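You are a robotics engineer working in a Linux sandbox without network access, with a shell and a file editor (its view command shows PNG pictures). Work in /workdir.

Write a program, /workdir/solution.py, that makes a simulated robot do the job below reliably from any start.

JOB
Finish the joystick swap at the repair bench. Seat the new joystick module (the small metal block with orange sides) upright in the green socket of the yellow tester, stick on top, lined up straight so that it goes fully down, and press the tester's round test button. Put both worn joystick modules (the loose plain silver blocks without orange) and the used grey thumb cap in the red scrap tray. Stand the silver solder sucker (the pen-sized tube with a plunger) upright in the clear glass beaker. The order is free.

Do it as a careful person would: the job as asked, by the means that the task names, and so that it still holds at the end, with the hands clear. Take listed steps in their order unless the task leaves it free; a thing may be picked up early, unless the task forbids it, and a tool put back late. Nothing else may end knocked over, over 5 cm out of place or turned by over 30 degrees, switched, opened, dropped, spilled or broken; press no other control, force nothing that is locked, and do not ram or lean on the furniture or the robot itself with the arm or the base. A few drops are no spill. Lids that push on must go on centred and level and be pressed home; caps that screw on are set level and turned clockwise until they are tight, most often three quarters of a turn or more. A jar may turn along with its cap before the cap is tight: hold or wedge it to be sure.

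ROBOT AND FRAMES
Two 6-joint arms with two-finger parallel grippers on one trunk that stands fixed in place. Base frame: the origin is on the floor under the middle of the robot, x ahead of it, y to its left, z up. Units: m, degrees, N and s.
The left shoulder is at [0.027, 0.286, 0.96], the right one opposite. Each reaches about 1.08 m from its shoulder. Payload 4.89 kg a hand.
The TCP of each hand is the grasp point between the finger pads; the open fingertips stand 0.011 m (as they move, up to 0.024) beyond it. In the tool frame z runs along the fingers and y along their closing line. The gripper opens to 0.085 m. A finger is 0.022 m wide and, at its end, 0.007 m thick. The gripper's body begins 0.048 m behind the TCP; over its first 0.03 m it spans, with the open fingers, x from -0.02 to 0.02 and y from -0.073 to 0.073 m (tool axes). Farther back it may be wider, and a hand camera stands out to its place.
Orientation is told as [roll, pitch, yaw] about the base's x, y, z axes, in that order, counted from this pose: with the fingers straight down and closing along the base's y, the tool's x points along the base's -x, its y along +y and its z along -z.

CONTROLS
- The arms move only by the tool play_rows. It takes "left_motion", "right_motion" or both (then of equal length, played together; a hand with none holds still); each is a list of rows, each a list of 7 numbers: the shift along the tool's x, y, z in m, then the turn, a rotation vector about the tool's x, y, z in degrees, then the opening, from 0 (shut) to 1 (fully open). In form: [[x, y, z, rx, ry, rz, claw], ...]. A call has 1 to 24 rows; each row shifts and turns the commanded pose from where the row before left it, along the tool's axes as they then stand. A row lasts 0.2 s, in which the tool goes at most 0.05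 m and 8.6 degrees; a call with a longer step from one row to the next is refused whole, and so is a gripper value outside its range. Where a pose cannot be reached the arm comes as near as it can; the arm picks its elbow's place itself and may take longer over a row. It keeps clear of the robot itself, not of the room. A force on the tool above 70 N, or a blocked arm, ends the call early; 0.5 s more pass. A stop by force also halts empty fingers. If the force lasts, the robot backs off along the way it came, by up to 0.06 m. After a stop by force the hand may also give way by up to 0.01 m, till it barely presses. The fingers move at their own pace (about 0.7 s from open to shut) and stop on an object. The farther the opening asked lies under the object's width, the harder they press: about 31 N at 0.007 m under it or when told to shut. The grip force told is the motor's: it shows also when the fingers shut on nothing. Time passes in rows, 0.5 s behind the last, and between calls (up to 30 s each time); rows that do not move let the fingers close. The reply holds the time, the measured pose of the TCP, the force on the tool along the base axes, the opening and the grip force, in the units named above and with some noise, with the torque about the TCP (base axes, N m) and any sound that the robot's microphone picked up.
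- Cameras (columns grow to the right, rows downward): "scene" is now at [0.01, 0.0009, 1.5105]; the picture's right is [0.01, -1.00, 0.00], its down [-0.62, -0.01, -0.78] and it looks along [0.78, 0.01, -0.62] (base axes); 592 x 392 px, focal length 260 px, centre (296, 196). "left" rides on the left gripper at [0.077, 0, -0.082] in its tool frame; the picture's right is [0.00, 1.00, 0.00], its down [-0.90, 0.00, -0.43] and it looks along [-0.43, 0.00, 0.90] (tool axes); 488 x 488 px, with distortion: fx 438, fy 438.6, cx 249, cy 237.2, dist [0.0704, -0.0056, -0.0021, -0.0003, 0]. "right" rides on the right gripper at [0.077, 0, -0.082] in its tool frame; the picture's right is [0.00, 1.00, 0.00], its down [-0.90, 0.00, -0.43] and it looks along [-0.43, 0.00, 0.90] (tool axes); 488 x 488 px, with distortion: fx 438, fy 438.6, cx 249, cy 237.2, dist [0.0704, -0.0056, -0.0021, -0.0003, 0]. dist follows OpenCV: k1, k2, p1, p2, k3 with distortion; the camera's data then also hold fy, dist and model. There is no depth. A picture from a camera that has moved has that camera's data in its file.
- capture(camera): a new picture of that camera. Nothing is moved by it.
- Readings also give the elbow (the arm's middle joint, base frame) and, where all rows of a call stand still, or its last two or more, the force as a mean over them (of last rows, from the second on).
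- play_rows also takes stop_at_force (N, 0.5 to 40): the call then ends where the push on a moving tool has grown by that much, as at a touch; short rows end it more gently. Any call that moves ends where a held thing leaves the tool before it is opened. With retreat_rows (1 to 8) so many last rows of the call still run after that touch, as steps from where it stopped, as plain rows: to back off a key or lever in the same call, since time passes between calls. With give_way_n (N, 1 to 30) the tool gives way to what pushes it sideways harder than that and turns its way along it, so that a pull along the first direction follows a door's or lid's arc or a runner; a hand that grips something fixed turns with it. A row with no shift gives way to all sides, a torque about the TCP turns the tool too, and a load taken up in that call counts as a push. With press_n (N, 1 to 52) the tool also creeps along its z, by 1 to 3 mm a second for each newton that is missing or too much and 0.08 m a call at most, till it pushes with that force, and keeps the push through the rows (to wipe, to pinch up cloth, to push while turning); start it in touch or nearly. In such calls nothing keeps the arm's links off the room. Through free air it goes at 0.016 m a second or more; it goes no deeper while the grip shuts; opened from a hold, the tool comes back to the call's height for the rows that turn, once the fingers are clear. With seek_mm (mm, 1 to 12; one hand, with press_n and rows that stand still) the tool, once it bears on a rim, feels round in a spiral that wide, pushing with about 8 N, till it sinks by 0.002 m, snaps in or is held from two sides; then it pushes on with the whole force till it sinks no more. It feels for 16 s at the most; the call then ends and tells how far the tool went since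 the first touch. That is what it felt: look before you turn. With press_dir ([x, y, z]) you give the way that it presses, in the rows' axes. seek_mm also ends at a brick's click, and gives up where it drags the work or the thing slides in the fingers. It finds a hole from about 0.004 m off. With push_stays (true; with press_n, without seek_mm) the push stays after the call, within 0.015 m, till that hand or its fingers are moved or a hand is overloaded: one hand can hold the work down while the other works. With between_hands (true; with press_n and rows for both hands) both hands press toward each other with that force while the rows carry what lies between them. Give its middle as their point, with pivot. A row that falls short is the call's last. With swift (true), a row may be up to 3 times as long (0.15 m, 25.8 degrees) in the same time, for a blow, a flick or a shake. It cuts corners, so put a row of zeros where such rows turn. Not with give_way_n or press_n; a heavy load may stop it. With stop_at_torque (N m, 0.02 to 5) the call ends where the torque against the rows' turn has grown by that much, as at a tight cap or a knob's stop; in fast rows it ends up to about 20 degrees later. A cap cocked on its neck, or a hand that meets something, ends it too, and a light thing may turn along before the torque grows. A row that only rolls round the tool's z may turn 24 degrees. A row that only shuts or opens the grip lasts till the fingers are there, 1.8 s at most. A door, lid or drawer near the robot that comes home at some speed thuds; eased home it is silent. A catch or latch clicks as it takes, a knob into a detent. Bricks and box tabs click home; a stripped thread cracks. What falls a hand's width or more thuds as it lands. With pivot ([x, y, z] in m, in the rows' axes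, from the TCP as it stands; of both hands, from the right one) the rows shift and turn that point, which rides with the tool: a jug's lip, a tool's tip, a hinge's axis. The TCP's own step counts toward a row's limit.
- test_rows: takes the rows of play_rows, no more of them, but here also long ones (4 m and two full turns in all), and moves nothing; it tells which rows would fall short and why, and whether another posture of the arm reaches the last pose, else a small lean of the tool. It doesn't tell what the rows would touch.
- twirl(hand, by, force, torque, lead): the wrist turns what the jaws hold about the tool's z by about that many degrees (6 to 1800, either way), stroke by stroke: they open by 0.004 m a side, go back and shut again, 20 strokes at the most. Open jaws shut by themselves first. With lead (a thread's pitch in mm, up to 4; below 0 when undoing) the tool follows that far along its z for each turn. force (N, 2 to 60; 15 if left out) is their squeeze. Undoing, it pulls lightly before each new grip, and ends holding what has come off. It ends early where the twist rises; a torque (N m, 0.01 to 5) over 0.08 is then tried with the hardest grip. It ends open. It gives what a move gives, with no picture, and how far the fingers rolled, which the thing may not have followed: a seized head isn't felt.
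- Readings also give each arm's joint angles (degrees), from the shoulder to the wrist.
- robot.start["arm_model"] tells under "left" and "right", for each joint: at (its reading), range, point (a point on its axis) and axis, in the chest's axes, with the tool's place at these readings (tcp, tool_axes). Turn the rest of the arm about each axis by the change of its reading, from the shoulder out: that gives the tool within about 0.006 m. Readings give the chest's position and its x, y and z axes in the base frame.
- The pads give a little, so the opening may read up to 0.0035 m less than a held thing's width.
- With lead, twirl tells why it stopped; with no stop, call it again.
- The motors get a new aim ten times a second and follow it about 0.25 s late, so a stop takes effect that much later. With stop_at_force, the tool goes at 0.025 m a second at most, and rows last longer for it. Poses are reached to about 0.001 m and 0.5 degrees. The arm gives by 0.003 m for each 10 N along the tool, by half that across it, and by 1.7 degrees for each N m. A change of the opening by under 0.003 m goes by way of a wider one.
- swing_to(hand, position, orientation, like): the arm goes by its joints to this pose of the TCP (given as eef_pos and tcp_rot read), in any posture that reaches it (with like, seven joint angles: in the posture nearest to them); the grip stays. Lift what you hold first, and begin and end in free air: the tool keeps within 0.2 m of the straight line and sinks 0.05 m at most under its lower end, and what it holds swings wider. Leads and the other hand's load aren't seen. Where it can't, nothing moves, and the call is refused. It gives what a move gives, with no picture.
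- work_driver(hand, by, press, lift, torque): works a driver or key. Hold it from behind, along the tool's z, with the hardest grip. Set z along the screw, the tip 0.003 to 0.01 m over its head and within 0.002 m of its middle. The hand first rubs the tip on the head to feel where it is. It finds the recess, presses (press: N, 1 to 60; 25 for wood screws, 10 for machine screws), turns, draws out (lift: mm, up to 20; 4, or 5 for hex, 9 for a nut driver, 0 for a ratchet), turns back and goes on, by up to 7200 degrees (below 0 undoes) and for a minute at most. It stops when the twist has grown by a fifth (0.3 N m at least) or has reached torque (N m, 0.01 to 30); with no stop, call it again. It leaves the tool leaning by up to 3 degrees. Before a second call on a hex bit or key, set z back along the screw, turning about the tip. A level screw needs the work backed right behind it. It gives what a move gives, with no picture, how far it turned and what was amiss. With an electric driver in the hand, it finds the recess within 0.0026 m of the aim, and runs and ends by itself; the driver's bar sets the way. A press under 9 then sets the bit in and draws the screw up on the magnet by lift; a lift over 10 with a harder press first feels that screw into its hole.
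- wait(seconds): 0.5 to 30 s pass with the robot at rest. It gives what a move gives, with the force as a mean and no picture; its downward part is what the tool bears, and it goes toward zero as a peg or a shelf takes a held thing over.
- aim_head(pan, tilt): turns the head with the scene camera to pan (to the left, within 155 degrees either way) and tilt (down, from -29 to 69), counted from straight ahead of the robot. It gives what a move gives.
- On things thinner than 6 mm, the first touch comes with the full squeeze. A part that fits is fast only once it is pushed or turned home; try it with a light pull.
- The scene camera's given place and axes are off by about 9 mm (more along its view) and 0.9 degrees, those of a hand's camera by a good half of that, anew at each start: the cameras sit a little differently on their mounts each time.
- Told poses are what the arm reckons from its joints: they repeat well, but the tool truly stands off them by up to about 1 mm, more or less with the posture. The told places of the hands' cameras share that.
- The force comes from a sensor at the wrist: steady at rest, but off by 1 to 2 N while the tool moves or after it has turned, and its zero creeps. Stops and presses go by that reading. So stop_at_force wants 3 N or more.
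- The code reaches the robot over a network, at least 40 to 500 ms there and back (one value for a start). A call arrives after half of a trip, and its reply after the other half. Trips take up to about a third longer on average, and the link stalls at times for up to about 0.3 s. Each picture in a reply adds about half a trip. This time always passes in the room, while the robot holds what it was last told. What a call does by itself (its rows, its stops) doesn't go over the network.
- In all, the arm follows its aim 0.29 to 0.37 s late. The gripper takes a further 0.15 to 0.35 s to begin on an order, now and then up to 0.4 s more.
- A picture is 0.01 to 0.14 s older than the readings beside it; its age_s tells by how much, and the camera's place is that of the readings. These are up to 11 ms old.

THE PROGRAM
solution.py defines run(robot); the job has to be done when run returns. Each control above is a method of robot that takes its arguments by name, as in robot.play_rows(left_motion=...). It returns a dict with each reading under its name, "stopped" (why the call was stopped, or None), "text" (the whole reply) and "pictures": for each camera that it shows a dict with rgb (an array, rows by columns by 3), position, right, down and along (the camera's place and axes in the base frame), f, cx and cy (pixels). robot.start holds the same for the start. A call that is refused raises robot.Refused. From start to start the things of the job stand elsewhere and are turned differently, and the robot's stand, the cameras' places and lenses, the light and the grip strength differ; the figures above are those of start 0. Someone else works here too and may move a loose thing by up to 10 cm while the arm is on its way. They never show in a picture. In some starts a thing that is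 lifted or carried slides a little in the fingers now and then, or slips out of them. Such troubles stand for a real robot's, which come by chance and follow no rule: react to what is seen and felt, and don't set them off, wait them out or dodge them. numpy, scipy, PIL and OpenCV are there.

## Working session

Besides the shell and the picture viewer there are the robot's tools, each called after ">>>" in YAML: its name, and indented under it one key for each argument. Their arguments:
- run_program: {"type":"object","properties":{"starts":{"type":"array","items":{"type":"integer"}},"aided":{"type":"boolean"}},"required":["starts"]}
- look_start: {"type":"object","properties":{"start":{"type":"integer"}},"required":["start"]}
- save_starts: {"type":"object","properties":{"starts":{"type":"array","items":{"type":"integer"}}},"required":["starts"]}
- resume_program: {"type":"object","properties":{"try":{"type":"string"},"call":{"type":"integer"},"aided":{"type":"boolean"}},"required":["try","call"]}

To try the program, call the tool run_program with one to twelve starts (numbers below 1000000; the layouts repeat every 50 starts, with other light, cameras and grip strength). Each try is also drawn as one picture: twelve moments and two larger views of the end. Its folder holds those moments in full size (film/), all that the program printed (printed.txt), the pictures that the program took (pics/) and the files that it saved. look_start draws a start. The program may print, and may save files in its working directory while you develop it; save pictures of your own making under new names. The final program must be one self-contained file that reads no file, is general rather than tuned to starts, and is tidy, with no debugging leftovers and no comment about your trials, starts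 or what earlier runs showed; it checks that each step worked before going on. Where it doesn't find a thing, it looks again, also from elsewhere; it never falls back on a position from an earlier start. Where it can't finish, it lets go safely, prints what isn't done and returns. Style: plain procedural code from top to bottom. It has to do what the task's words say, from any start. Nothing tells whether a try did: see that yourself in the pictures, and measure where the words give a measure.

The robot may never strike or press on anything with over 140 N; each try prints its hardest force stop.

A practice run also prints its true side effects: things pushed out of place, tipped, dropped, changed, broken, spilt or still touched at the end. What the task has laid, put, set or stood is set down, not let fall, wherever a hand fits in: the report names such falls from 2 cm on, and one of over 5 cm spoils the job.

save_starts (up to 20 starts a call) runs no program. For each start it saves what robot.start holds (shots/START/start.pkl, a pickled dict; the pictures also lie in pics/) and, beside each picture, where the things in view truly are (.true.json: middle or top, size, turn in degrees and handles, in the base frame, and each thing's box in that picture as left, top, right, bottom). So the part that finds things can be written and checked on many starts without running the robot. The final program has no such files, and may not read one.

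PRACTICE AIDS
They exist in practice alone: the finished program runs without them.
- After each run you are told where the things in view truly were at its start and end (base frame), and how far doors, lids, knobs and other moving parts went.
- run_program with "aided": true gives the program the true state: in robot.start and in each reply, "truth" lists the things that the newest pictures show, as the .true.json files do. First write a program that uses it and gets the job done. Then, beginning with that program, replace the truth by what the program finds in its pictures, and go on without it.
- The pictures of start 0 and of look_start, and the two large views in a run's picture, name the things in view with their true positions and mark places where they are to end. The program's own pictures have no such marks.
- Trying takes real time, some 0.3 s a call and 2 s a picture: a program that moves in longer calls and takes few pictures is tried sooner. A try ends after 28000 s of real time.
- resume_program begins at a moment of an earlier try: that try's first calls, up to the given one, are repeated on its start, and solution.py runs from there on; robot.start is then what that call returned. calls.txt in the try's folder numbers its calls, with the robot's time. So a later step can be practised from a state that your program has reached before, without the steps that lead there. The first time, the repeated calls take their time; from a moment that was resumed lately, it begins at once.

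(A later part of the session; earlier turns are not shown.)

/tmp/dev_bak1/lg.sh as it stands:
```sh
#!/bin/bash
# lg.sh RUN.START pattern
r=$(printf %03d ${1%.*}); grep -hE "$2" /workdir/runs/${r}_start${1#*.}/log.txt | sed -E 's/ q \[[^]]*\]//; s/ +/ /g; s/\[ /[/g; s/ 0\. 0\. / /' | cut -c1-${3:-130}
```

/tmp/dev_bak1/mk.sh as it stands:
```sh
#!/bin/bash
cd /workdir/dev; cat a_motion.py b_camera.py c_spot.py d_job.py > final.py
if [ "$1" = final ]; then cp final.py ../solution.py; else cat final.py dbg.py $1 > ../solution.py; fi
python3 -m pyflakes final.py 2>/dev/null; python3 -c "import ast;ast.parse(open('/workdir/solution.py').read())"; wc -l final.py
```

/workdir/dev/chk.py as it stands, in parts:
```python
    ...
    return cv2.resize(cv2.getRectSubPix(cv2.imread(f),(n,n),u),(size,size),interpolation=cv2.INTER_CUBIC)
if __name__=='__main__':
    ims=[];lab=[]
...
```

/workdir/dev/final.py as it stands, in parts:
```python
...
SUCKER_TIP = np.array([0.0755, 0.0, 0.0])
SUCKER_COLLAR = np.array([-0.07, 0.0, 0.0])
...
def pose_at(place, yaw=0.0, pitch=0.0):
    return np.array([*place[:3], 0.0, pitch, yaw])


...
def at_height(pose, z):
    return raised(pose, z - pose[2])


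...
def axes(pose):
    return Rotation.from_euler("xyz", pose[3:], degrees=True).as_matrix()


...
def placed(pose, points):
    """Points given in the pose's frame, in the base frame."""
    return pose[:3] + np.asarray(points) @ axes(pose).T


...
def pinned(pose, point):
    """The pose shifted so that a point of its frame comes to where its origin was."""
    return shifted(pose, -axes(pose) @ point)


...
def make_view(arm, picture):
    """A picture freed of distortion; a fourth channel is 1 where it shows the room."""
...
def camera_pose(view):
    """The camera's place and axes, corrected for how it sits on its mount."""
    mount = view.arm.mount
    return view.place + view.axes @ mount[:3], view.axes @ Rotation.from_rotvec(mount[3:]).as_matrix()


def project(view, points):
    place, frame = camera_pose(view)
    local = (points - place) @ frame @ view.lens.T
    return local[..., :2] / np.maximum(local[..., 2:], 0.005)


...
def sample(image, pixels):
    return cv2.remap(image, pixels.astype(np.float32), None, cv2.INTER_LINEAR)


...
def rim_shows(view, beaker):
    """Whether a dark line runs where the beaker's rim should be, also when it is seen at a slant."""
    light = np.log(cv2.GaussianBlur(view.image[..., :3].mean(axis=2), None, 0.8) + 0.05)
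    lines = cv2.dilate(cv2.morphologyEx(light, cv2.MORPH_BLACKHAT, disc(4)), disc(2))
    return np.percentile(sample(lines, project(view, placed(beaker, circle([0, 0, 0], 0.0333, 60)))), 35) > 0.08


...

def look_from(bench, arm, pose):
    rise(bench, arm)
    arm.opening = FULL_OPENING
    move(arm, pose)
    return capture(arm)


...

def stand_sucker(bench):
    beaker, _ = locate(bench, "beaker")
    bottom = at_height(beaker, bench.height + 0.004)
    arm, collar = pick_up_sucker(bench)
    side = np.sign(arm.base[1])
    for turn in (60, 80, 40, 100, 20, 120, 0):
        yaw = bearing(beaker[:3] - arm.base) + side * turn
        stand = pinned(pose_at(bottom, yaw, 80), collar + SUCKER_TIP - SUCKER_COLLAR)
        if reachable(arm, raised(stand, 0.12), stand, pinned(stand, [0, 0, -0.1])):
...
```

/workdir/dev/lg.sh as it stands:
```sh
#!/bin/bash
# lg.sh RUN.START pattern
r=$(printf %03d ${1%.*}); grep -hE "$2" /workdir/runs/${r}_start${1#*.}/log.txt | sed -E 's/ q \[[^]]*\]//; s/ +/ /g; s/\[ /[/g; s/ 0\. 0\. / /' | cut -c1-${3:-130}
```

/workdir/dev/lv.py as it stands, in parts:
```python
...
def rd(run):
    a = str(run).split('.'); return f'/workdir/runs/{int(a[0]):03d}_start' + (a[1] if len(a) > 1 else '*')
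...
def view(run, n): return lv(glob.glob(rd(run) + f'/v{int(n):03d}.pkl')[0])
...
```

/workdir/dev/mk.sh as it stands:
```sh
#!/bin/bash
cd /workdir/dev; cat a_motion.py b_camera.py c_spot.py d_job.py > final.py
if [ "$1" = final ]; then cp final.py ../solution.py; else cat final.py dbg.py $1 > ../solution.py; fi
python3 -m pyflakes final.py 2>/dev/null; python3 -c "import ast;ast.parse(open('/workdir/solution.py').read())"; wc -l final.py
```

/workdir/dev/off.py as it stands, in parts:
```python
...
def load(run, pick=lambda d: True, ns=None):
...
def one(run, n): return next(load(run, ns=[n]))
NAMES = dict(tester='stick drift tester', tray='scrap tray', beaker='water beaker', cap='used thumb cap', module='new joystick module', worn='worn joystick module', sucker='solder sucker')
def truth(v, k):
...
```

View /workdir/dev/v.png

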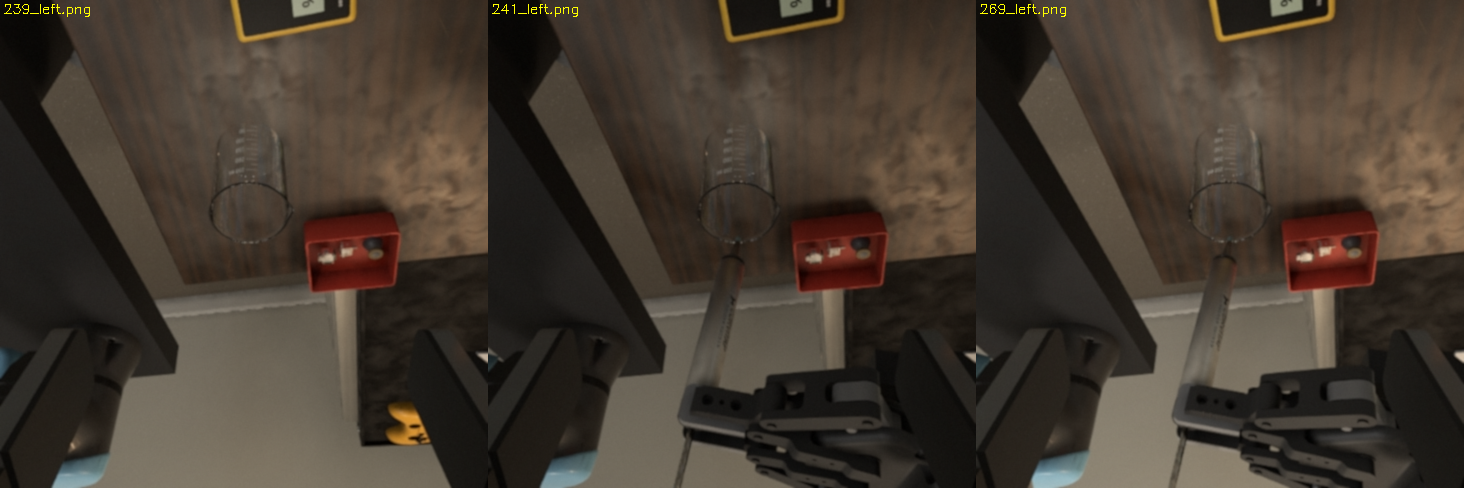

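```bash
cd /workdir/dev; cat > q13.py <<'EOF'
from off import *
import json, chk
def variants(before, after, poses):
    change = np.subtract(*(np.log(cv2.GaussianBlur(view.image[..., :3], None, 1.0) + 0.1) for view in (after, before)))
    change -= np.median(change, axis=(0, 1))
    eye = camera_pose(after)[0]; out = []
    for pose in poses:
        spine = placed(pose, np.linspace([-0.05, 0, 0], [0.045, 0, 0], 30))
        across = np.cross(axes(pose)[:, 0], pose[:3] - eye); across /= np.linalg.norm(across)
        steps = np.array([-0.008, 0.008, -0.012, 0.012, -0.003, 0.003])[:, None, None] * across
        inner, outer, mid = np.split(sample(change, project(after, spine + steps)), 3)
        e = np.linalg.norm(inner - outer, axis=2); n = lambda a: np.linalg.norm(a, axis=2)
        lit = lambda a: np.clip(n(a) / 0.06 - 0.6, 0, 1)
        out.append([np.clip(e / 0.15 - 0.3, 0, 1).mean(axis=1).min(), np.clip(e / 0.06 - 0.6, 0, 1).mean(axis=1).min(),
                    np.clip((e - n(outer)) / 0.06 - 0.3, 0, 1).mean(), (lit(inner).mean() + lit(mid).mean()) / 2 - lit(outer).mean()])
    out = np.array(out); return out.max(0), np.array([poses[i][4] for i in out.argmax(0)])
def cases():
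    for d in sorted(glob.glob('/workdir/runs/01[46]_*') + glob.glob('/workdir/runs/02[04]_*')):
        run = '%d.%s' % (int(d.split('/')[-1][:3]), d.split('start')[1])
        ns = [int(os.path.basename(f)[1:-4]) for f in sorted(glob.glob(d + '/v*.pkl'))][-6:]
        vs = [v for v in load(run, ns=ns) if v.stack in (['stand_sucker'], ['look_from', 'stand_sucker'])]
        if len(vs) < 3 or not truth(vs[1], 'sucker') or vs[0].stack[0] != 'look_from' or truth(vs[-1], 'sucker')[0][2] > 0.93: continue
        s = truth(vs[1], 'sucker')[0]; s[4] = [t['tilt'] for t in vs[1].truth if t['name'] == 'solder sucker'][0]
        yield run, vs[0], vs[1], vs[-1], s, truth(vs[0], 'beaker')[0]
def pv(run, n):
    f = rd(run) + '/pics/%03d_left' % n; c = json.load(open(f + '.json')); c['rgb'] = cv2.imread(f + '.png')[..., ::-1].copy()
    return make_view(SimpleNamespace(mount=np.zeros(6), width=0.085, pose=np.array([5., 5, 5, 0, 0, 0])), c)
def hang(s): return [pinned(pose_at(placed(s, SUCKER_COLLAR), s[5], p), SUCKER_COLLAR) for p in np.arange(60, 160, 0.5)]
if __name__ == '__main__':
    R = []
    for run, e, h, l, s, b in cases():
        bottom = at_height(b, 0.854)
        leaning = [pinned(pose_at(placed(pose_at(bottom, yaw), [0.029, 0, 0]), yaw, pitch), SUCKER_TIP) for yaw in range(0, 360, 3) for pitch in range(58, 76, 4)]
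        a, p = variants(e, h, hang(s))
        R.append([a, np.abs(p - s[4]), variants(e, l, hang(s))[0], variants(e, l, leaning)[0], variants(e, h, leaning)[0]])
    R = np.array(R); print(len(R)); np.set_printoptions(precision=2)
    for k, n in enumerate(['hang+', 'pitch err', 'hang-', 'lean+', 'lean-']):
        print(n, *np.percentile(R[:, k], [0, 10, 50, 90, 100], axis=0).T)
    e, h = pv('31.1215', 239), pv('31.1215', 241)
    print(np.max([variants(e, h, hang(pinned(pose_at([0.413 + dx, -0.011, 0.974], -11, 80), SUCKER_TIP)))[0] for dx in np.arange(-0.008, 0.009, 0.002)], axis=0))
    print([rim_shows(h, pose_at([0.413 + dx, -0.011 + dy, 0.944])) for dx in np.arange(-0.008, 0.009, 0.002) for dy in np.arange(-0.008, 0.009, 0.002)].count(True))
EOF
time python3 q13.py
```

```text
41
hang+ [0.66 0.77 0.9  0.98 0.98] [0.8  0.92 0.99 1.   1.  ] [0.45 0.84 0.97 1.   1.  ] [0.3  0.57 0.8  0.97 1.  ]
pitch err [0.  0.  0.5 1.5 2. ] [0.  0.  0.5 1.5 2. ] [0.  0.  0.5 1.5 2. ] [0.  0.  0.5 1.5 5.5]
hang- [0.1  0.13 0.22 0.33 0.64] [0.14 0.21 0.34 0.51 0.74] [0.12 0.18 0.24 0.36 0.4 ] [0.1  0.12 0.17 0.24 0.31]
lean+ [0.68 0.76 0.83 0.92 1.  ] [0.87 0.9  0.94 1.   1.  ] [0.33 0.44 0.75 0.9  0.99] [0.09 0.17 0.33 0.61 0.74]
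lean- [0.09 0.13 0.23 0.45 0.51] [0.15 0.29 0.42 0.7  0.75] [0.13 0.16 0.23 0.43 0.52] [0.09 0.13 0.19 0.31 0.66]
[0.83 0.98 0.88 0.78]
9
real	0m24.377s
user	0m24.301s
sys	0m1.038s
```

```bash
cd /workdir/dev; echo "_MORE += ['rim_shows']" > x7.py; ./mk.sh x7.py
```

```text
1139 final.py
```

>>> run_program:
  starts: [1215]
  aided: true

```text
start 1215: the program ran to its end; ended at 650 s after 316 calls; force stops 0; side effects: none; picture: runs/032_start1215/film.png
truly, at the start (base frame, m): new joystick module middle [0.656, -0.004, 0.861], turned 60.0 degrees; tester socket top [0.47, 0.208, 0.878], turned -90.0 degrees; drift tester test button middle [0.448, 0.148, 0.88], slid to -0.0 (shut 0.0, open 0.002); worn joystick module middle [0.812, -0.099, 0.866], turned -114.0 degrees; scrap tray top [0.509, -0.168, 0.852], turned -1.0 degrees; worn joystick module middle [0.618, -0.032, 0.857], turned -90.0 degrees; used thumb cap middle [0.522, 0.073, 0.859], turned 165.0 degrees; solder sucker middle [0.758, -0.133, 0.865], turned -82.0 degrees; water beaker middle [0.415, -0.011, 0.897], turned 179.0 degrees; scrap tray middle [0.509, -0.168, 0.867], turned -1.0 degrees; solder sucker plunger middle [0.648, -0.149, 0.865], slid to -0.0 (shut 0.0, open 0.036); solder sucker release button middle [0.703, -0.141, 0.876], slid to -0.0 (shut 0.0, open 0.002); joystick carton middle [0.736, -0.087, 0.866], turned -92.0 degrees; stick drift tester middle [0.47, 0.17, 0.867], turned -90.0 degrees; ring forceps middle [0.761, -0.162, 0.857], turned -90.0 degrees; forceps arm middle [0.749, -0.181, 0.857], turned to 0.0 degrees (shut 0.0, open 32.0)
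truly, at the end (base frame, m): new joystick module middle [0.47, 0.208, 0.889], turned -91.0 degrees; tester socket top [0.47, 0.208, 0.878], turned -90.0 degrees; drift tester test button middle [0.448, 0.148, 0.88], slid to -0.0 (shut 0.0, open 0.002); worn joystick module middle [0.483, -0.165, 0.863], turned 177.0 degrees; scrap tray top [0.509, -0.168, 0.852], turned -1.0 degrees; worn joystick module middle [0.509, -0.167, 0.859], turned -93.0 degrees; used thumb cap middle [0.539, -0.169, 0.861], turned 72.0 degrees; solder sucker middle [0.705, -0.123, 0.866], turned -103.0 degrees; water beaker middle [0.415, -0.011, 0.897], turned 179.0 degrees; board brush middle [0.595, 0.65, 0.867], turned -10.0 degrees
truly, parts that move: drift tester test button slides from 0 (shut) to 2 (open) mm: -0 at the start, -0 to 1.4 on the way, -0 at the end; solder sucker plunger slides from 0 (shut) to 36 (open) mm: -0 at the start, -0 to -0 on the way, -0 at the end; solder sucker release button slides from 0 (shut) to 2 (open) mm: -0 at the start, -0 to -0 on the way, -0 at the end; forceps arm turns from 0 (shut) to 32 (open) degrees: 0 at the start, 0 to 0 on the way, 0 at the end; tweezers leg turns from 0 (shut) to 4 (open) degrees: -0 at the start, -0 to -0 on the way, -0 at the end; long jaw clamp screw turns from 0 (shut) to 720 (open) degrees: 1.3 at the start, 1.3 to 1.3 on the way, 1.3 at the end; holder cradle turns from 0 (shut) to 40 (open) degrees: -0 at the start, -0 to -0 on the way, -0 at the end; short holder jaw slides from 0 (shut) to 1 (open) mm: 0 at the start, 0 to 0 on the way, 0 at the end
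Trouble: the sucker is not seen over the beaker
Trouble: the sucker is not seen over the beaker
Trouble: the solder sucker left the fingers
Trouble: stopped in row 1 (right hand): the held thing left the tool; the commanded pose is now the measured one
Trouble: the sucker is not seen over the beaker
Trouble: the solder sucker left the fingers
Not done: standing the solder sucker in the beaker.
```

```bash
cd /workdir/dev; ./lg.sh 32.1215 'calibrate ->|locate (beaker|solder)|rim_shows|match_barrel|TRUTH (solder|water)|Trouble' 190 | head -40
```

```text
TRUTH solder sucker [0.758 -0.133 0.865] -82.0 0
TRUTH water beaker [0.415 -0.011 0.897] 179.0 0
> calibrate -> None (array([0.3313, -2.4732, -0.5409, -3.3948, 0.8103, 5.2205]), array([0.4704, 0.1695, 0.8796, 0. , 0. , 269.349 ]))
> calibrate -> None (array([3.4524, 3.0798, -1.1873, -7.9688, -9.1364, 13.1904]), array([0.4695, 0.1713, 0.8787, 0. , 0. , 269.2385]))
> locate beaker -> ([0.413 -0.009 0.9444 0. ] .) 
> locate beaker -> ([0.413 -0.009 0.9444 0. ] .) 
> locate beaker -> ([0.413 -0.009 0.9444 0. ] .) 
> locate beaker -> ([0.413 -0.009 0.9444 0. ] .) 
> locate beaker -> ([0.412 -0.009 0.9444 0. ] .) 
> locate beaker -> ([0.413 -0.009 0.9444 0. ] .) 
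> locate beaker -> ([0.413 -0.009 0.9444 0. ] .) 
> locate solder sucker -> ([0.7575 -0.1314 0.8634 7.5 ] .) 
TRUTH solder sucker [0.759 -0.132 1.033] -83.0 0
TRUTH solder sucker [0.403 -0.006 1.05 ] -101.0 80
> match_barrel -> ([0.4032 -0.0052 1.0506 0. 78.5 -10.6518] 0.8727) 
> rim_shows -> False 
Trouble: the sucker is not seen over the beaker
TRUTH solder sucker [0.758 -0.133 0.865] -83.0 0
> locate beaker -> ([0.412 -0.009 0.9444 0. ] .) 
> locate solder sucker -> ([0.7576 -0.1316 0.8634 6.5 ] .) 
TRUTH solder sucker [0.758 -0.133 1.033] -83.0 0
TRUTH solder sucker [0.398 -0.007 1.047] -101.0 82
> match_barrel -> ([0.3987 -0.0059 1.0496 0. 79.5 -10.5714] 0.8371) 
> rim_shows -> False 
Trouble: the sucker is not seen over the beaker
TRUTH solder sucker [0.759 -0.134 0.865] -83.0 0
> locate beaker -> ([0.413 -0.009 0.9444 0. ] .) 
> locate solder sucker -> ([0.7576 -0.1318 0.8634 6. ] .) 
Trouble: the solder sucker left the fingers
Trouble: stopped in row 1 (right hand): the held thing left the tool; the commanded pose is now the measured one
TRUTH solder sucker [0.704 -0.124 0.866] -100.0 68
> locate beaker -> ([0.412 -0.009 0.9444 0. ] .) 
> locate solder sucker -> ([0.7045 -0.1226 0.8634 -1. ] .) 
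TRUTH solder sucker [0.705 -0.124 1.039] -99.0 66
TRUTH solder sucker [0.402 -0.009 1.05 ] -35.0 85
> match_barrel -> ([0.4011 -0.0074 1.0494 0. 78.5 -10.5714] 0.6654) 
> rim_shows -> False 
Trouble: the sucker is not seen over the beaker
TRUTH solder sucker [0.705 -0.124 0.866] -101.0 67
> locate beaker -> ([0.413 -0.009 0.9444 0. ] .) 
```

```bash
cd /workdir/dev; ls; cat mk.sh; grep -n "def " c_spot.py; cat q13.py
```

```text
a_motion.py
b_camera.py
base0.py
c1.py
c2.py
c3.py
c_spot.py
cal.py
chk.py
d_job.py
dbg.py
e1.py
e2.py
e3.py
e4.py
e5.py
e6.py
e7.py
ed.py
ev.py
final.py
final_v1.py
lg.sh
lv.py
m0left.npy
m1.py
mk.sh
mont.py
off.py
p1.py
pl.py
q1.py
q10.py
q11.py
q12.py
q13.py
q2.py
q3.py
q4.py
q5.py
q6.py
q7.py
q8.py
q9.py
rl.py
show.sh
slides.py
sol_aided.py
t1.py
t10.py
t11.py
t12.py
t13.py
t2.py
t3.py
t4.py
t5.py
t6.py
t7.py
t8.py
t9.py
tab.py
tab.txt
tab2.py
tray.pk
v.png
v1.png
vis0.py
x1.py
x2.py
x3.py
x4.py
x5.py
x6.py
x7.py
#!/bin/bash
cd /workdir/dev; cat a_motion.py b_camera.py c_spot.py d_job.py > final.py
if [ "$1" = final ]; then cp final.py ../solution.py; else cat final.py dbg.py $1 > ../solution.py; fi
python3 -m pyflakes final.py 2>/dev/null; python3 -c "import ast;ast.parse(open('/workdir/solution.py').read())"; wc -l final.py
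5:def make_find(pose, score):
9:def colour_mask(top, hue, spread, saturation, value=0.2):
14:def red(top):
18:def whiteness(top):
22:def orangeness(top):
26:def disc(radius):
30:def standing_out(top, cell=0.001):
37:def blobs(mask, least, most):
44:def pixels_of(mask):
48:def is_whole(blob, top):
52:def boxed(plane, top, blob):
59:def best_ring(plane, top, image, radii, contrast):
71:def spot_tester(view, place, half):
86:def spot_tray(view, place, half):
96:def spot_cap(view, place, half):
105:def spot_beaker(view, place, half):
114:def rim_shows(view, beaker):
122:def draw_module(yaw, tilt, spin):
136:def spot_module(view, place, half):
153:def spot_worn(view, place, half):
181:def spot_sucker(view, place, half):
206:def spot_newcomers(before, after, place, half):
219:def relief(views, place):
221:    def local(image):
250:def match_barrel(before, after, poses):
255:    def share(pose):
from off import *
import json, chk
def variants(before, after, poses):
    change = np.subtract(*(np.log(cv2.GaussianBlur(view.image[..., :3], None, 1.0) + 0.1) for view in (after, before)))
    change -= np.median(change, axis=(0, 1))
    eye = camera_pose(after)[0]; out = []
    for pose in poses:
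        spine = placed(pose, np.linspace([-0.05, 0, 0], [0.045, 0, 0], 30))
        across = np.cross(axes(pose)[:, 0], pose[:3] - eye); across /= np.linalg.norm(across)
        steps = np.array([-0.008, 0.008, -0.012, 0.012, -0.003, 0.003])[:, None, None] * across
        inner, outer, mid = np.split(sample(change, project(after, spine + steps)), 3)
        e = np.linalg.norm(inner - outer, axis=2); n = lambda a: np.linalg.norm(a, axis=2)
        lit = lambda a: np.clip(n(a) / 0.06 - 0.6, 0, 1)
        out.append([np.clip(e / 0.15 - 0.3, 0, 1).mean(axis=1).min(), np.clip(e / 0.06 - 0.6, 0, 1).mean(axis=1).min(),
                    np.clip((e - n(outer)) / 0.06 - 0.3, 0, 1).mean(), (lit(inner).mean() + lit(mid).mean()) / 2 - lit(outer).mean()])
    out = np.array(out); return out.max(0), np.array([poses[i][4] for i in out.argmax(0)])
def cases():
    for d in sorted(glob.glob('/workdir/runs/01[46]_*') + glob.glob('/workdir/runs/02[04]_*')):
        run = '%d.%s' % (int(d.split('/')[-1][:3]), d.split('start')[1])
        ns = [int(os.path.basename(f)[1:-4]) for f in sorted(glob.glob(d + '/v*.pkl'))][-6:]
        vs = [v for v in load(run, ns=ns) if v.stack in (['stand_sucker'], ['look_from', 'stand_sucker'])]
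        if len(vs) < 3 or not truth(vs[1], 'sucker') or vs[0].stack[0] != 'look_from' or truth(vs[-1], 'sucker')[0][2] > 0.93: continue
        s = truth(vs[1], 'sucker')[0]; s[4] = [t['tilt'] for t in vs[1].truth if t['name'] == 'solder sucker'][0]
        yield run, vs[0], vs[1], vs[-1], s, truth(vs[0], 'beaker')[0]
def pv(run, n):
    f = rd(run) + '/pics/%03d_left' % n; c = json.load(open(f + '.json')); c['rgb'] = cv2.imread(f + '.png')[..., ::-1].copy()
    return make_view(SimpleNamespace(mount=np.zeros(6), width=0.085, pose=np.array([5., 5, 5, 0, 0, 0])), c)
def hang(s): return [pinned(pose_at(placed(s, SUCKER_COLLAR), s[5], p), SUCKER_COLLAR) for p in np.arange(60, 160, 0.5)]
if __name__ == '__main__':
    R = []
    for run, e, h, l, s, b in cases():
        bottom = at_height(b, 0.854)
        leaning = [pinned(pose_at(placed(pose_at(bottom, yaw), [0.029, 0, 0]), yaw, pitch), SUCKER_TIP) for yaw in range(0, 360, 3) for pitch in range(58, 76, 4)]
        a, p = variants(e, h, hang(s))
        R.append([a, np.abs(p - s[4]), variants(e, l, hang(s))[0], variants(e, l, leaning)[0], variants(e, h, leaning)[0]])
    R = np.array(R); print(len(R)); np.set_printoptions(precision=2)
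    for k, n in enumerate(['hang+', 'pitch err', 'hang-', 'lean+', 'lean-']):
        print(n, *np.percentile(R[:, k], [0, 10, 50, 90, 100], axis=0).T)
    e, h = pv('31.1215', 239), pv('31.1215', 241)
    print(np.max([variants(e, h, hang(pinned(pose_at([0.413 + dx, -0.011, 0.974], -11, 80), SUCKER_TIP)))[0] for dx in np.arange(-0.008, 0.009, 0.002)], axis=0))
    print([rim_shows(h, pose_at([0.413 + dx, -0.011 + dy, 0.944])) for dx in np.arange(-0.008, 0.009, 0.002) for dy in np.arange(-0.008, 0.009, 0.002)].count(True))
```

```bash
cd /workdir/dev; cat d_job.py
```

```text
SPOTTERS = {"tester": spot_tester, "tray": spot_tray, "beaker": spot_beaker, "new module": spot_module,
            "worn module": spot_worn, "thumb cap": spot_cap, "solder sucker": spot_sucker}


# ---------------------------------------------------------------- looking round

def rise(bench, arm):
    """Lift the hand above the things on the bench."""
    if arm.aim[2] < bench.height + 0.15:
        move(arm, aloft(arm, arm.aim, bench.height + 0.16))


def park(bench, arm):
    rest = pose_at(arm.base + [0.29, 0.1 * np.sign(arm.base[1]), 0.24])
    if apart(arm.aim, rest) > 0.02:
        rise(bench, arm)
        move(arm, rest)


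def take_arm(bench, *places):
    """The arm that is better placed for all the places, with the other one out of its way."""
    nearer, other = sorted(bench.arms, key=lambda arm: max(apart(place, arm.base) for place in places))
    park(bench, other)
    return nearer


def look_from(bench, arm, pose):
    rise(bench, arm)
    arm.opening = FULL_OPENING
    move(arm, pose)
    return capture(arm)


def overhead(bench, arm, place):
    """The pose for looking straight down; far away the hand turns round, which saves reach."""
    turn = np.interp(apart(place, arm.base), [0.55, 0.85], [0, 150]) * np.sign(arm.base[1])
    return viewpoint(at_height(place, bench.height), 0.32, arm_heading(arm, place) - turn, CAMERA_TILT)


def look_down(bench, place):
    arm = take_arm(bench, place)
    return look_from(bench, arm, overhead(bench, arm, place))


def look_around(bench, place):
    """The relief around a place, from an overhead view and three more beside it."""
    view = look_down(bench, place)
    middle = view.arm.aim
    others = [look_from(bench, view.arm, shifted(middle, axes(pose_at(place, middle[5])) @ step))
              for step in ring([0, 0, 0], -0.04, 3)]
    return relief([view, *others], pose_at(at_height(place, bench.height)))


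def survey(bench):
    """Take pictures of the bench within reach, from one of three sets of places in turn."""
    ahead, aside, yaw = [(0, 0, 0), (-0.05, 0.09, 25), (0.03, -0.09, -25)][len(bench.surveys) % 3]
    views = []
    for x, y in [(0.42, 0.22), (0.64, 0.22), (0.82, 0.12), (0.42, 0.0), (0.42, -0.18),
                 (0.64, 0.0), (0.64, -0.18), (0.82, -0.15)]:
        place = pose_at([x + ahead, y + aside, bench.height])
        pose = viewpoint(place, 0.38, yaw, 20 if x < 0.7 else 0)
        views.append((look_from(bench, take_arm(bench, place), pose), place))
    bench.surveys.append(views)


def within_reach(bench, place):
    """Whether a hand gets there and stays short of the back wall and, on the left, of its lamp."""
    return (0.2 < place[0] < np.interp(place[1], [0.0, 0.2], [0.94, 0.72]) and place[1] < 0.5
            and min(apart(place, arm.base) for arm in bench.arms) < 0.93)


def sift(bench, name, finds):
    """The finds that may be the thing: within reach, and not part of the tester or in the tray."""
    taken = {"tester": TESTER_SIZE, "tray": TRAY_SIZE}
    taken.pop("tester" if name == "new module" else name, None)
    taken = [(bench.poses[other], size) for other, size in taken.items() if other in bench.poses]
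    return [find for find in finds
            if find.score > 0.75 and within_reach(bench, find.pose)
            and sum(apart(find.pose, tried) < 0.01 for tried in bench.dead_ends) < 2
            and not any(lies_over(find.pose, pose, size) for pose, size in taken)]


def finds_in(bench, name, view, place):
    return sift(bench, name, SPOTTERS[name](view, pose_at(at_height(place, bench.height)), 0.23))


def leads_to(bench, name):
    """Places to look for a thing: where it was last, then what the pictures and new surveys suggest."""
    if name in bench.poses:
        yield bench.poses[name]
    for search in range(4):
        if search or not bench.surveys:
            survey(bench)
        finds = [find for view, place in bench.surveys[-1] for find in finds_in(bench, name, view, place)]
        for _ in range(4):
            if finds:
                best = max(finds, key=lambda find: find.score)
                finds = [find for find in finds if apart(find.pose, best.pose) > 0.04]
                yield best.pose


def locate(bench, name):
    """Find a thing and measure it from right above; returns its pose and that view."""
    for place in leads_to(bench, name):
        for _ in range(3):
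            view = look_down(bench, place)
            finds = finds_in(bench, name, view, place)
            if not finds:
                break
            best = max(finds, key=lambda find: min(find.score, 1.1) - apart(find.pose, place))
            if best.score >= 1 and apart(best.pose, place) < 0.015:
                bench.poses[name] = best.pose
                return best.pose, view
            place = best.pose

    # A small thing that has fallen may not look like itself, but it is new where it lies.
    sightings = [(find, last) for (first, place), (last, _) in zip(bench.surveys[0], bench.surveys[::3][-1])
                 for find in sift(bench, name, spot_newcomers(first, last, place, 0.23))]
    if not sightings or name not in ("new module", "worn module", "thumb cap"):
        raise Trouble(f"the {name} is nowhere to be seen")
    find, view = max(sightings, key=lambda sighting: sighting[0].score)
    bench.poses[name] = pose_at(find.pose, pitch=-90)
    return bench.poses[name], view


def calibrate(bench, arm):
    """Work out how a hand camera sits on its mount, and the bench's height, from views of the tester."""
    tester = bench.poses["tester"]
    seen = []
    for turn, pitch, distance in [(0, 20, 0.29), (-75, -5, 0.25), (0, -15, 0.27), (75, -5, 0.25), (140, 15, 0.26)]:
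        view = look_from(bench, arm, viewpoint(tester, distance, arm_heading(arm, tester) + turn, pitch))
        rough = search_outline(view, 1, TESTER_OUTLINE, tester, 0.036)
        _, share, found = fit_tester(view, rough)
        if share > 0.6:
            seen.append((view, found))
    if len(seen) < 4:
        raise Trouble("the tester's panel cannot be made out")
    units = np.diag([0.001, 0.001, 0.001, 1.0, 1.0, 1.0])[[0, 1, 2, 5]]

    def misses(guess):
        arm.mount = guess[:6] / 1000
        strokes = placed(tester + guess[6:] @ units, TESTER_OUTLINE)
        return np.concatenate([edge_misses(view, strokes, found) for view, found in seen])

    fit = least_squares(misses, np.zeros(10), loss="soft_l1", f_scale=0.5)
    if np.mean(np.abs(misses(fit.x)) < 1.0) < 0.6:
        arm.mount = np.zeros(6)
        raise Trouble("the views of the tester do not agree")
    bench.poses["tester"] = tester + fit.x[6:] @ units
    bench.height = bench.poses["tester"][2] - PANEL_HEIGHT


def look_into_tray(bench):
    """A map of the tray's floor, in mm, that is true where something lies."""
    tray, view = locate(bench, "tray")
    top = top_view(view, at_height(tray, bench.height + 0.012), 0.047)[4:-4]
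    redness = cv2.GaussianBlur(1 - top[..., 1] / (top[..., 0] + 0.01), None, 0.8)
    return ndimage.binary_opening(redness < 0.7 * cv2.morphologyEx(redness, cv2.MORPH_CLOSE, disc(15)), disc(2))


def measure_tester(bench):
    tester, view = locate(bench, "tester")
    bench.poses["tester"] = fit_outline(view, 1, TESTER_OUTLINE, tester, (12, 6, 3), free=(0, 1, 5))[0]
    return bench.poses["tester"]


def get_bearings(bench):
    locate(bench, "tester")
    for arm, other in (bench.arms[::-1], bench.arms):
        park(bench, other)
        calibrate(bench, arm)
    locate(bench, "beaker")
    bench.tray_contents = look_into_tray(bench)


# ---------------------------------------------------------------- handling

def obstacles(bench, clutter=()):
    """Points on the upper edges of the tester, the tray, the beaker and any given clutter."""
    return np.concatenate([placed(bench.poses["tester"], rectangle([0, 0, 0], *TESTER_SIZE, 60, 1.0)[:, 0]),
                           placed(bench.poses["tray"], rectangle([0, 0, 0], *TRAY_SIZE, 50, 1.0)[:, 0]),
                           ring(raised(bench.poses["beaker"], 0.003), 0.041), np.reshape(clutter, (-1, 3))[::3]])


def examine(bench, name):
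    """Locate a small thing; returns its pose, the place to hold it at, and the obstacles around it."""
    locate(bench, "beaker")
    thing, view = locate(bench, name)
    points = look_around(bench, thing)
    sight = camera_pose(view)[0] - thing[:3]
    in_line = apart(points - np.outer(points[:, 2] - thing[2], sight / sight[2]), thing) < 0.011
    heights = points[in_line, 2] - bench.height
    if len(heights) < 40 or not 0.006 < np.median(heights) < (0.06 if thing[4] else 0.032):
        bench.dead_ends.append(bench.poses.pop(name))
        raise Trouble(f"what looked like the {name} has another shape")
    top = bench.height + np.percentile(heights, 70)
    hold = at_height(thing[:3] + (top - thing[2]) * sight / sight[2], max(top - 0.01, bench.height + 0.003))
    return thing, hold, obstacles(bench, points[(apart(points, hold) > 0.018) & (points[:, 2] > bench.height + 0.003)])


def choose_grasp(arm, hold, yaws, points):
    """The clearest grasp at one of the yaws; where none has room, a skewed or off-centre one."""
    grasp = clearest(arm, [fingertips_at(arm, hold, yaw) for yaw in yaws], SMALL_OPENING, points, enough=0.018)
    if clearance(grasp, SMALL_OPENING, points) > -0.002:
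        return grasp
    grasps = [pinned(fingertips_at(arm, hold, yaw), [x, 0, 0]) for yaw in range(0, 360, 10) for x in (0, -0.005, 0.005)]
    return clearest(arm, grasps, SMALL_OPENING, points)


def hover(bench, arm, pose, opening):
    """Bring the empty hand over the things on the bench and down to the pose."""
    rise(bench, arm)
    arm.opening = opening
    move(arm, aloft(arm, pose, bench.height + 0.16), pose)
    if np.linalg.norm((arm.pose - pose)[:3]) > 0.003:
        raise Trouble("the place is out of reach")


def grip(arm, name, opening, widths):
    """Shut the fingers where they stand, and check that they hold something of a fitting width."""
    set_grip(arm, 0.0)
    if not widths[0] < arm.width < widths[1]:
        set_grip(arm, opening)
        raise Trouble(f"the fingers did not get hold of the {name}")
    arm.load = SimpleNamespace(name=name, origin=arm.aim, opening=opening)


def pick_up(bench, arm, name, grasp, points):
    """Grip a small thing; where there is room to spare, the fingers come down wider open."""
    spare = np.clip(clearance(grasp, SMALL_OPENING, points) - 0.008, 0, 0.008)
    hover(bench, arm, raised(grasp, 0.04), SMALL_OPENING + 2 * spare)
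    if feel(arm, grasp) and arm.pose[2] - grasp[2] > 0.005:
        bench.dead_ends.append(bench.poses.pop(name))
        raise Trouble("something is in the way of the fingers")
    grip(arm, name, SMALL_OPENING, (0.008, 0.029))


def carry(bench, arm, goal, points):
    """Take a small held thing to the goal, as low as the things on the way allow; the beaker gets a wide berth."""
    points = np.concatenate([points[points[:, 2] > bench.height + 0.03],
                             ring(placed(bench.poses["tester"], raised(SOCKET, 0.015)), 0.016),
                             ring(bench.poses["beaker"], 0.075), ring(bench.poses["beaker"], 0.11)])
    way = np.linspace(arm.aim, goal, 30)
    lowest = max(arm.load.origin[2] + 0.045, goal[2])
    for z in np.arange(lowest, lowest + 0.1, 0.01):
        if all(clearance(at_height(pose, z - 0.012), arm.width, points) > 0.012 for pose in way[3:-3]):
            break
    move(arm, aloft(arm, arm.aim, z), aloft(arm, goal, z), goal, step=0.025)


def release(arm, retreat=0.05):
    """Open the fingers and draw them back along their length."""
    opening, arm.load = arm.load.opening, None
    set_grip(arm, opening)
    move(arm, shifted(arm.aim, axes(arm.aim)[:, 2] * retreat), step=0.015)


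def set_down(arm, drop):
    """Lower what is held till it touches, and let go."""
    if not feel(arm, raised(drop, -0.05), force=3.0) or arm.pose[2] - drop[2] > 0.025:
        raise Trouble(f"the {arm.load.name} did not touch down where it should")
    release(arm)


def recover(bench):
    """Put back what a hand still holds, note where something was lost, and lift the hands clear."""
    for arm in sorted(bench.arms, key=lambda arm: arm.load is not None):
        if arm.load and arm.width < 0.002:
            bench.poses[arm.load.name], arm.load = arm.pose, None
        if arm.load:
            origin = arm.load.origin
            z = bench.height + 0.16 + 0.12 * abs(np.sin(np.radians(arm.aim[4])))
            move(arm, aloft(arm, arm.aim, z), aloft(arm, origin, z), raised(origin, 0.04), step=0.025)
            feel(arm, raised(origin, -0.002), force=3.0)
            release(arm)
        park(bench, arm)


# ---------------------------------------------------------------- the steps of the job

def free_module(bench, arm, module, hold, points):
    """Move the new module to where there is room; one that has fallen over is turned toward its base."""
    grasp, pitch = fingertips_at(arm, raised(hold, 0.001), module[5], -25), 45
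    if not module[4] or clearance(grasp, SMALL_OPENING, points) < 0 or abs(grasp[5] - arm_heading(arm, grasp)) > 160:
        grasp, pitch = choose_grasp(arm, hold, module[5] + np.arange(0, 360, 90), points), 0
    home, neighbours = bench.module_home
    places = at_height(home[:3], bench.height + 0.007) + [[0, 0, 0], *ring([0, 0, 0], 0.025, 6)]
    drops = [fingertips_at(arm, place, bearing(place - arm.base) + turn + grasp[5] - module[5], pitch)
             for place in places for turn in range(-90, 91, 30)]
    drop = clearest(arm, drops, SMALL_OPENING, neighbours, enough=0.04)
    pick_up(bench, arm, "new module", grasp, points)
    carry(bench, arm, raised(drop, 0.045), points)
    set_down(arm, drop)


def pick_up_module(bench):
    """Grip the new module by its upper half; returns the arm, the module's pose and the obstacles."""
    opening, upper_half = 0.026, [0.0, MODULE_FOOT[1], -0.0055]
    for _ in range(5):
        found, hold, points = examine(bench, "new module")
        bench.module_home = bench.module_home or (found, points)
        arm = take_arm(bench, found, bench.poses["tester"])
        module = pose_at(at_height(found, bench.height + PLATE_HEIGHT), found[5])
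        grasps = [fingertips_at(arm, placed(module, upper_half), module[5] + turn) for turn in (0, 180)]
        grasp = clearest(arm, grasps, opening, points)
        if not found[4] and hold[2] < module[2] and clearance(grasp, opening, points) > 0:
            break
        free_module(bench, arm, found, hold, points)
    else:
        raise Trouble("the new module cannot be made to stand free")
    turn = grasp[5] - module[5]
    hover(bench, arm, raised(grasp, 0.035), opening)
    module, share = fit_plate(capture(arm), module)
    if share < 0.5:
        raise Trouble("the new module is not standing where it was seen")
    grasp = fingertips_at(arm, placed(module, upper_half), module[5] + turn)
    move(arm, raised(grasp, 0.025))
    if feel(arm, grasp):
        raise Trouble("something is in the way of the fingers")
    grip(arm, "new module", opening, (0.012, 0.018))
    return arm, module, points


def seat_module(bench):
    tester = measure_tester(bench)
    arm, module, points = pick_up_module(bench)
    plate, turn = relative(arm.pose, module), arm.pose[5] - module[5]
    seated = fingertips_at(arm, tester, tester[5] + turn)
    seated[:3] = placed(tester, SOCKET - MODULE_FOOT) - axes(seated) @ plate
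    carry(bench, arm, raised(seated, 0.025), points)
    feel(arm, raised(seated, 0.01))
    for tries in range(4):
        # Module and socket are measured in one picture, so the camera's errors cancel.
        view = capture(arm)
        seen, tester_share, _ = fit_tester(view, tester)
        module = raised(pose_at(placed(arm.pose, plate), arm.pose[5] - turn), seen[2] - tester[2])
        module, module_share = fit_plate(view, module, free=(0, 1))
        if tester_share < 0.25 or module_share < 0.4:
            raise Trouble("the held module and the socket cannot be made out")
        miss = placed(seen, SOCKET) - placed(module, MODULE_FOOT)
        move(arm, shifted(arm.aim, at_height(miss, 0)))
        feel(arm, at_height(arm.aim, seated[2] - 0.004), step=0.001)
        if tries and arm.pose[2] - seated[2] > 0.002:
            play(arm, [arm.aim] * 2, 1.0, press_n=8, seek_mm=4)
        if arm.pose[2] - seated[2] < (0.0045 if tries else 0.002):
            release(arm)
            return
        move(arm, at_height(arm.aim, seated[2] + 0.01))
    raise Trouble("the module does not go into the socket")


def check_socket(bench):
    """Seen at a slant from two sides, the module's top plate shows at its place only if it is fully down."""
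    tester = measure_tester(bench)
    arm = take_arm(bench, tester)
    misses = []
    for turn in (-70, 70):
        view = look_from(bench, arm, viewpoint(placed(tester, SOCKET), 0.22, arm_heading(arm, tester) + turn, -5))
        home = pinned(fit_tester(view, tester)[0], MODULE_FOOT - SOCKET)
        module, share = fit_plate(view, home)
        misses.append(module - home)
        if share < 0.4 or apart(module, home) > 0.002 or apart(misses[0], misses[-1]) > 0.0015:
            raise Trouble("the module does not sit right in the socket")


def press_button(bench):
    tester = measure_tester(bench)
    arm = take_arm(bench, tester)
    presses = [fingertips_at(arm, placed(tester, BUTTON), yaw) for yaw in range(0, 360, 30)]
    press = clearest(arm, presses, 0.0, obstacles(bench))
    hover(bench, arm, raised(press, 0.025), 0.0)
    feel(arm, raised(press, -0.007), force=8.0, step=0.001)
    clicked = "click" in arm.text
    move(arm, raised(press, 0.05))
    if not clicked:
        raise Trouble("the test button did not click")


def scrap(bench, name):
    tray = bench.poses["tray"]
    thing, hold, points = examine(bench, name)
    arm = take_arm(bench, thing, tray)
    yaws = thing[5] + np.arange(0, 360, 15 if name == "thumb cap" else 90)
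    pick_up(bench, arm, name, choose_grasp(arm, hold, yaws, points), points)

    slot = min((-27, 27, 0), key=lambda x: bench.tray_contents[18:-18, 47 + x - 12:47 + x + 13].sum() // 30)
    floor = at_height(placed(tray, [slot / 1000, 0, 0]), hold[2])
    drops = [fingertips_at(arm, floor, tray[5] + turn) for turn in (0, 180)]
    drop = clearest(arm, drops, SMALL_OPENING, obstacles(bench))
    carry(bench, arm, raised(drop, 0.045), points)
    view = capture(arm)
    rim = sample(view.image, project(view, placed(tray, rectangle([0, 0, -0.002], 0.101, 0.093, 30))))
    if red(rim).sum() < 0.5 * rim[..., 3].sum():
        raise Trouble("the tray is not under the hand")
    set_down(arm, drop)


def check_tray(bench):
    before, bench.tray_contents = bench.tray_contents, look_into_tray(bench)
    if bench.tray_contents.sum() < before.sum() + 100:
        raise Trouble("nothing new lies in the tray")


def pick_up_sucker(bench):
    """Grip the sucker by its collar and lift it; returns the arm and the collar's place in the hand."""
    sucker, _ = locate(bench, "solder sucker")
    arm = take_arm(bench, sucker, bench.poses["beaker"])
    opening = 0.029
    collar = placed(sucker, SUCKER_COLLAR)
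    grasp = fingertips_at(arm, at_height(collar, bench.height + 0.002), sucker[5])
    hover(bench, arm, raised(grasp, 0.04), opening)
    feel(arm, grasp)
    if arm.pose[2] - grasp[2] > 0.009:
        raise Trouble("something is in the way of the fingers")
    move(arm, raised(arm.aim, 0.0015))
    grip(arm, "solder sucker", opening, (0.016, 0.024))
    collar = relative(arm.pose, collar)
    move(arm, raised(arm.aim, 0.05), step=0.01)
    move(arm, aloft(arm, arm.aim, bench.height + 0.2), step=0.025)
    return arm, collar


def stand_sucker(bench):
    beaker, _ = locate(bench, "beaker")
    bottom = at_height(beaker, bench.height + 0.004)
    arm, collar = pick_up_sucker(bench)
    side = np.sign(arm.base[1])
    for turn in (60, 80, 40, 100, 20, 120, 0):
        yaw = bearing(beaker[:3] - arm.base) + side * turn
        stand = pinned(pose_at(bottom, yaw, 80), collar + SUCKER_TIP - SUCKER_COLLAR)
        if reachable(arm, raised(stand, 0.12), stand, pinned(stand, [0, 0, -0.1])):
            break
    else:
        raise Trouble("the beaker is out of reach")

    # The other hand watches how the sucker hangs, and whether the beaker is still under it.
    watcher = next(other for other in bench.arms if other is not arm)
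    empty = look_from(bench, watcher, viewpoint(raised(beaker, 0.03), 0.36, yaw + side * 90, -20))
    move(arm, raised(stand, 0.12), step=0.025)
    for _ in range(3):
        view = capture(watcher)
        hanging, share = match_barrel(empty, view, [pinned(pose_at(placed(arm.pose, collar), yaw, pitch), SUCKER_COLLAR)
                                                    for pitch in np.arange(60, 160, 0.5)])
        if share < 0.35 or not rim_shows(view, beaker):
            raise Trouble("the sucker is not seen over the beaker")
        miss = raised(bottom, 0.12)[:3] - placed(hanging, SUCKER_TIP)
        if np.linalg.norm(miss) < 0.008:
            break
        upright = pinned(pose_at(raised(bottom, 0.12), yaw, min(hanging[4], 85)), SUCKER_TIP)
        pitch = arm.aim[4] + upright[4] - hanging[4]
        move(arm, pinned(pose_at(placed(upright, SUCKER_COLLAR), yaw, pitch), collar), step=0.015)
    stand = raised(arm.aim, -0.12)
    feel(arm, raised(stand, -0.02), force=3.0, step=0.003)
    if arm.pose[2] - stand[2] > 0.03:
        raise Trouble("the sucker does not go into the beaker")
    arm.load.opening = 0.06
    set_grip(arm, 0.026)
    release(arm, retreat=0.1)
    move(arm, raised(arm.aim, 0.13))
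    leaning = [pinned(pose_at(placed(pose_at(bottom, yaw), [0.029, 0, 0]), yaw, pitch), SUCKER_TIP)
               for yaw in range(0, 360, 3) for pitch in range(58, 76, 2)]
    if match_barrel(empty, capture(watcher), leaning)[1] < 0.35:
        raise Trouble("the sucker is not seen standing in the beaker")


def attempt(bench, step, *details):
    """Take a step, and get back to a safe state if it goes wrong; tells whether it went well."""
    for action, arguments in [(step, details)] + 3 * [(recover, ())]:
        try:
            action(bench, *arguments)
            return action is step
        except Exception as trouble:
            print("Trouble:", trouble)
    return False


def achieve(bench, step, *details, check=None):
    """Repeat a step a few times, till it has gone well or its check is passed."""
    for _ in range(5):
        went_well = attempt(bench, step, *details)
        if attempt(bench, check) if check else went_well:
            return True
    return False


def run(robot):
    bench = SimpleNamespace(robot=robot, arms=[make_arm(robot, "right"), make_arm(robot, "left")],
                            height=USUAL_BENCH_HEIGHT, poses={}, surveys=[], dead_ends=[],
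                            tray_contents=None, module_home=None)
    if not achieve(bench, get_bearings):
        print("Not done: the whole job, since the tester, the tray and the beaker could not all be made out.")
        return
    undone = []
    if not achieve(bench, seat_module, check=check_socket):
        undone.append("seating and testing the new module")
    elif not achieve(bench, press_button):
        undone.append("pressing the test button")
    for name in ("thumb cap", "worn module", "worn module"):
        bench.poses.pop(name, None)
        if not achieve(bench, scrap, name, check=check_tray):
            undone.append(f"putting a {name} in the scrap tray")
    if not achieve(bench, stand_sucker):
        undone.append("standing the solder sucker in the beaker")
    attempt(bench, recover)
    print("Not done: " + "; ".join(undone) + "." if undone else "The job is done.")
```

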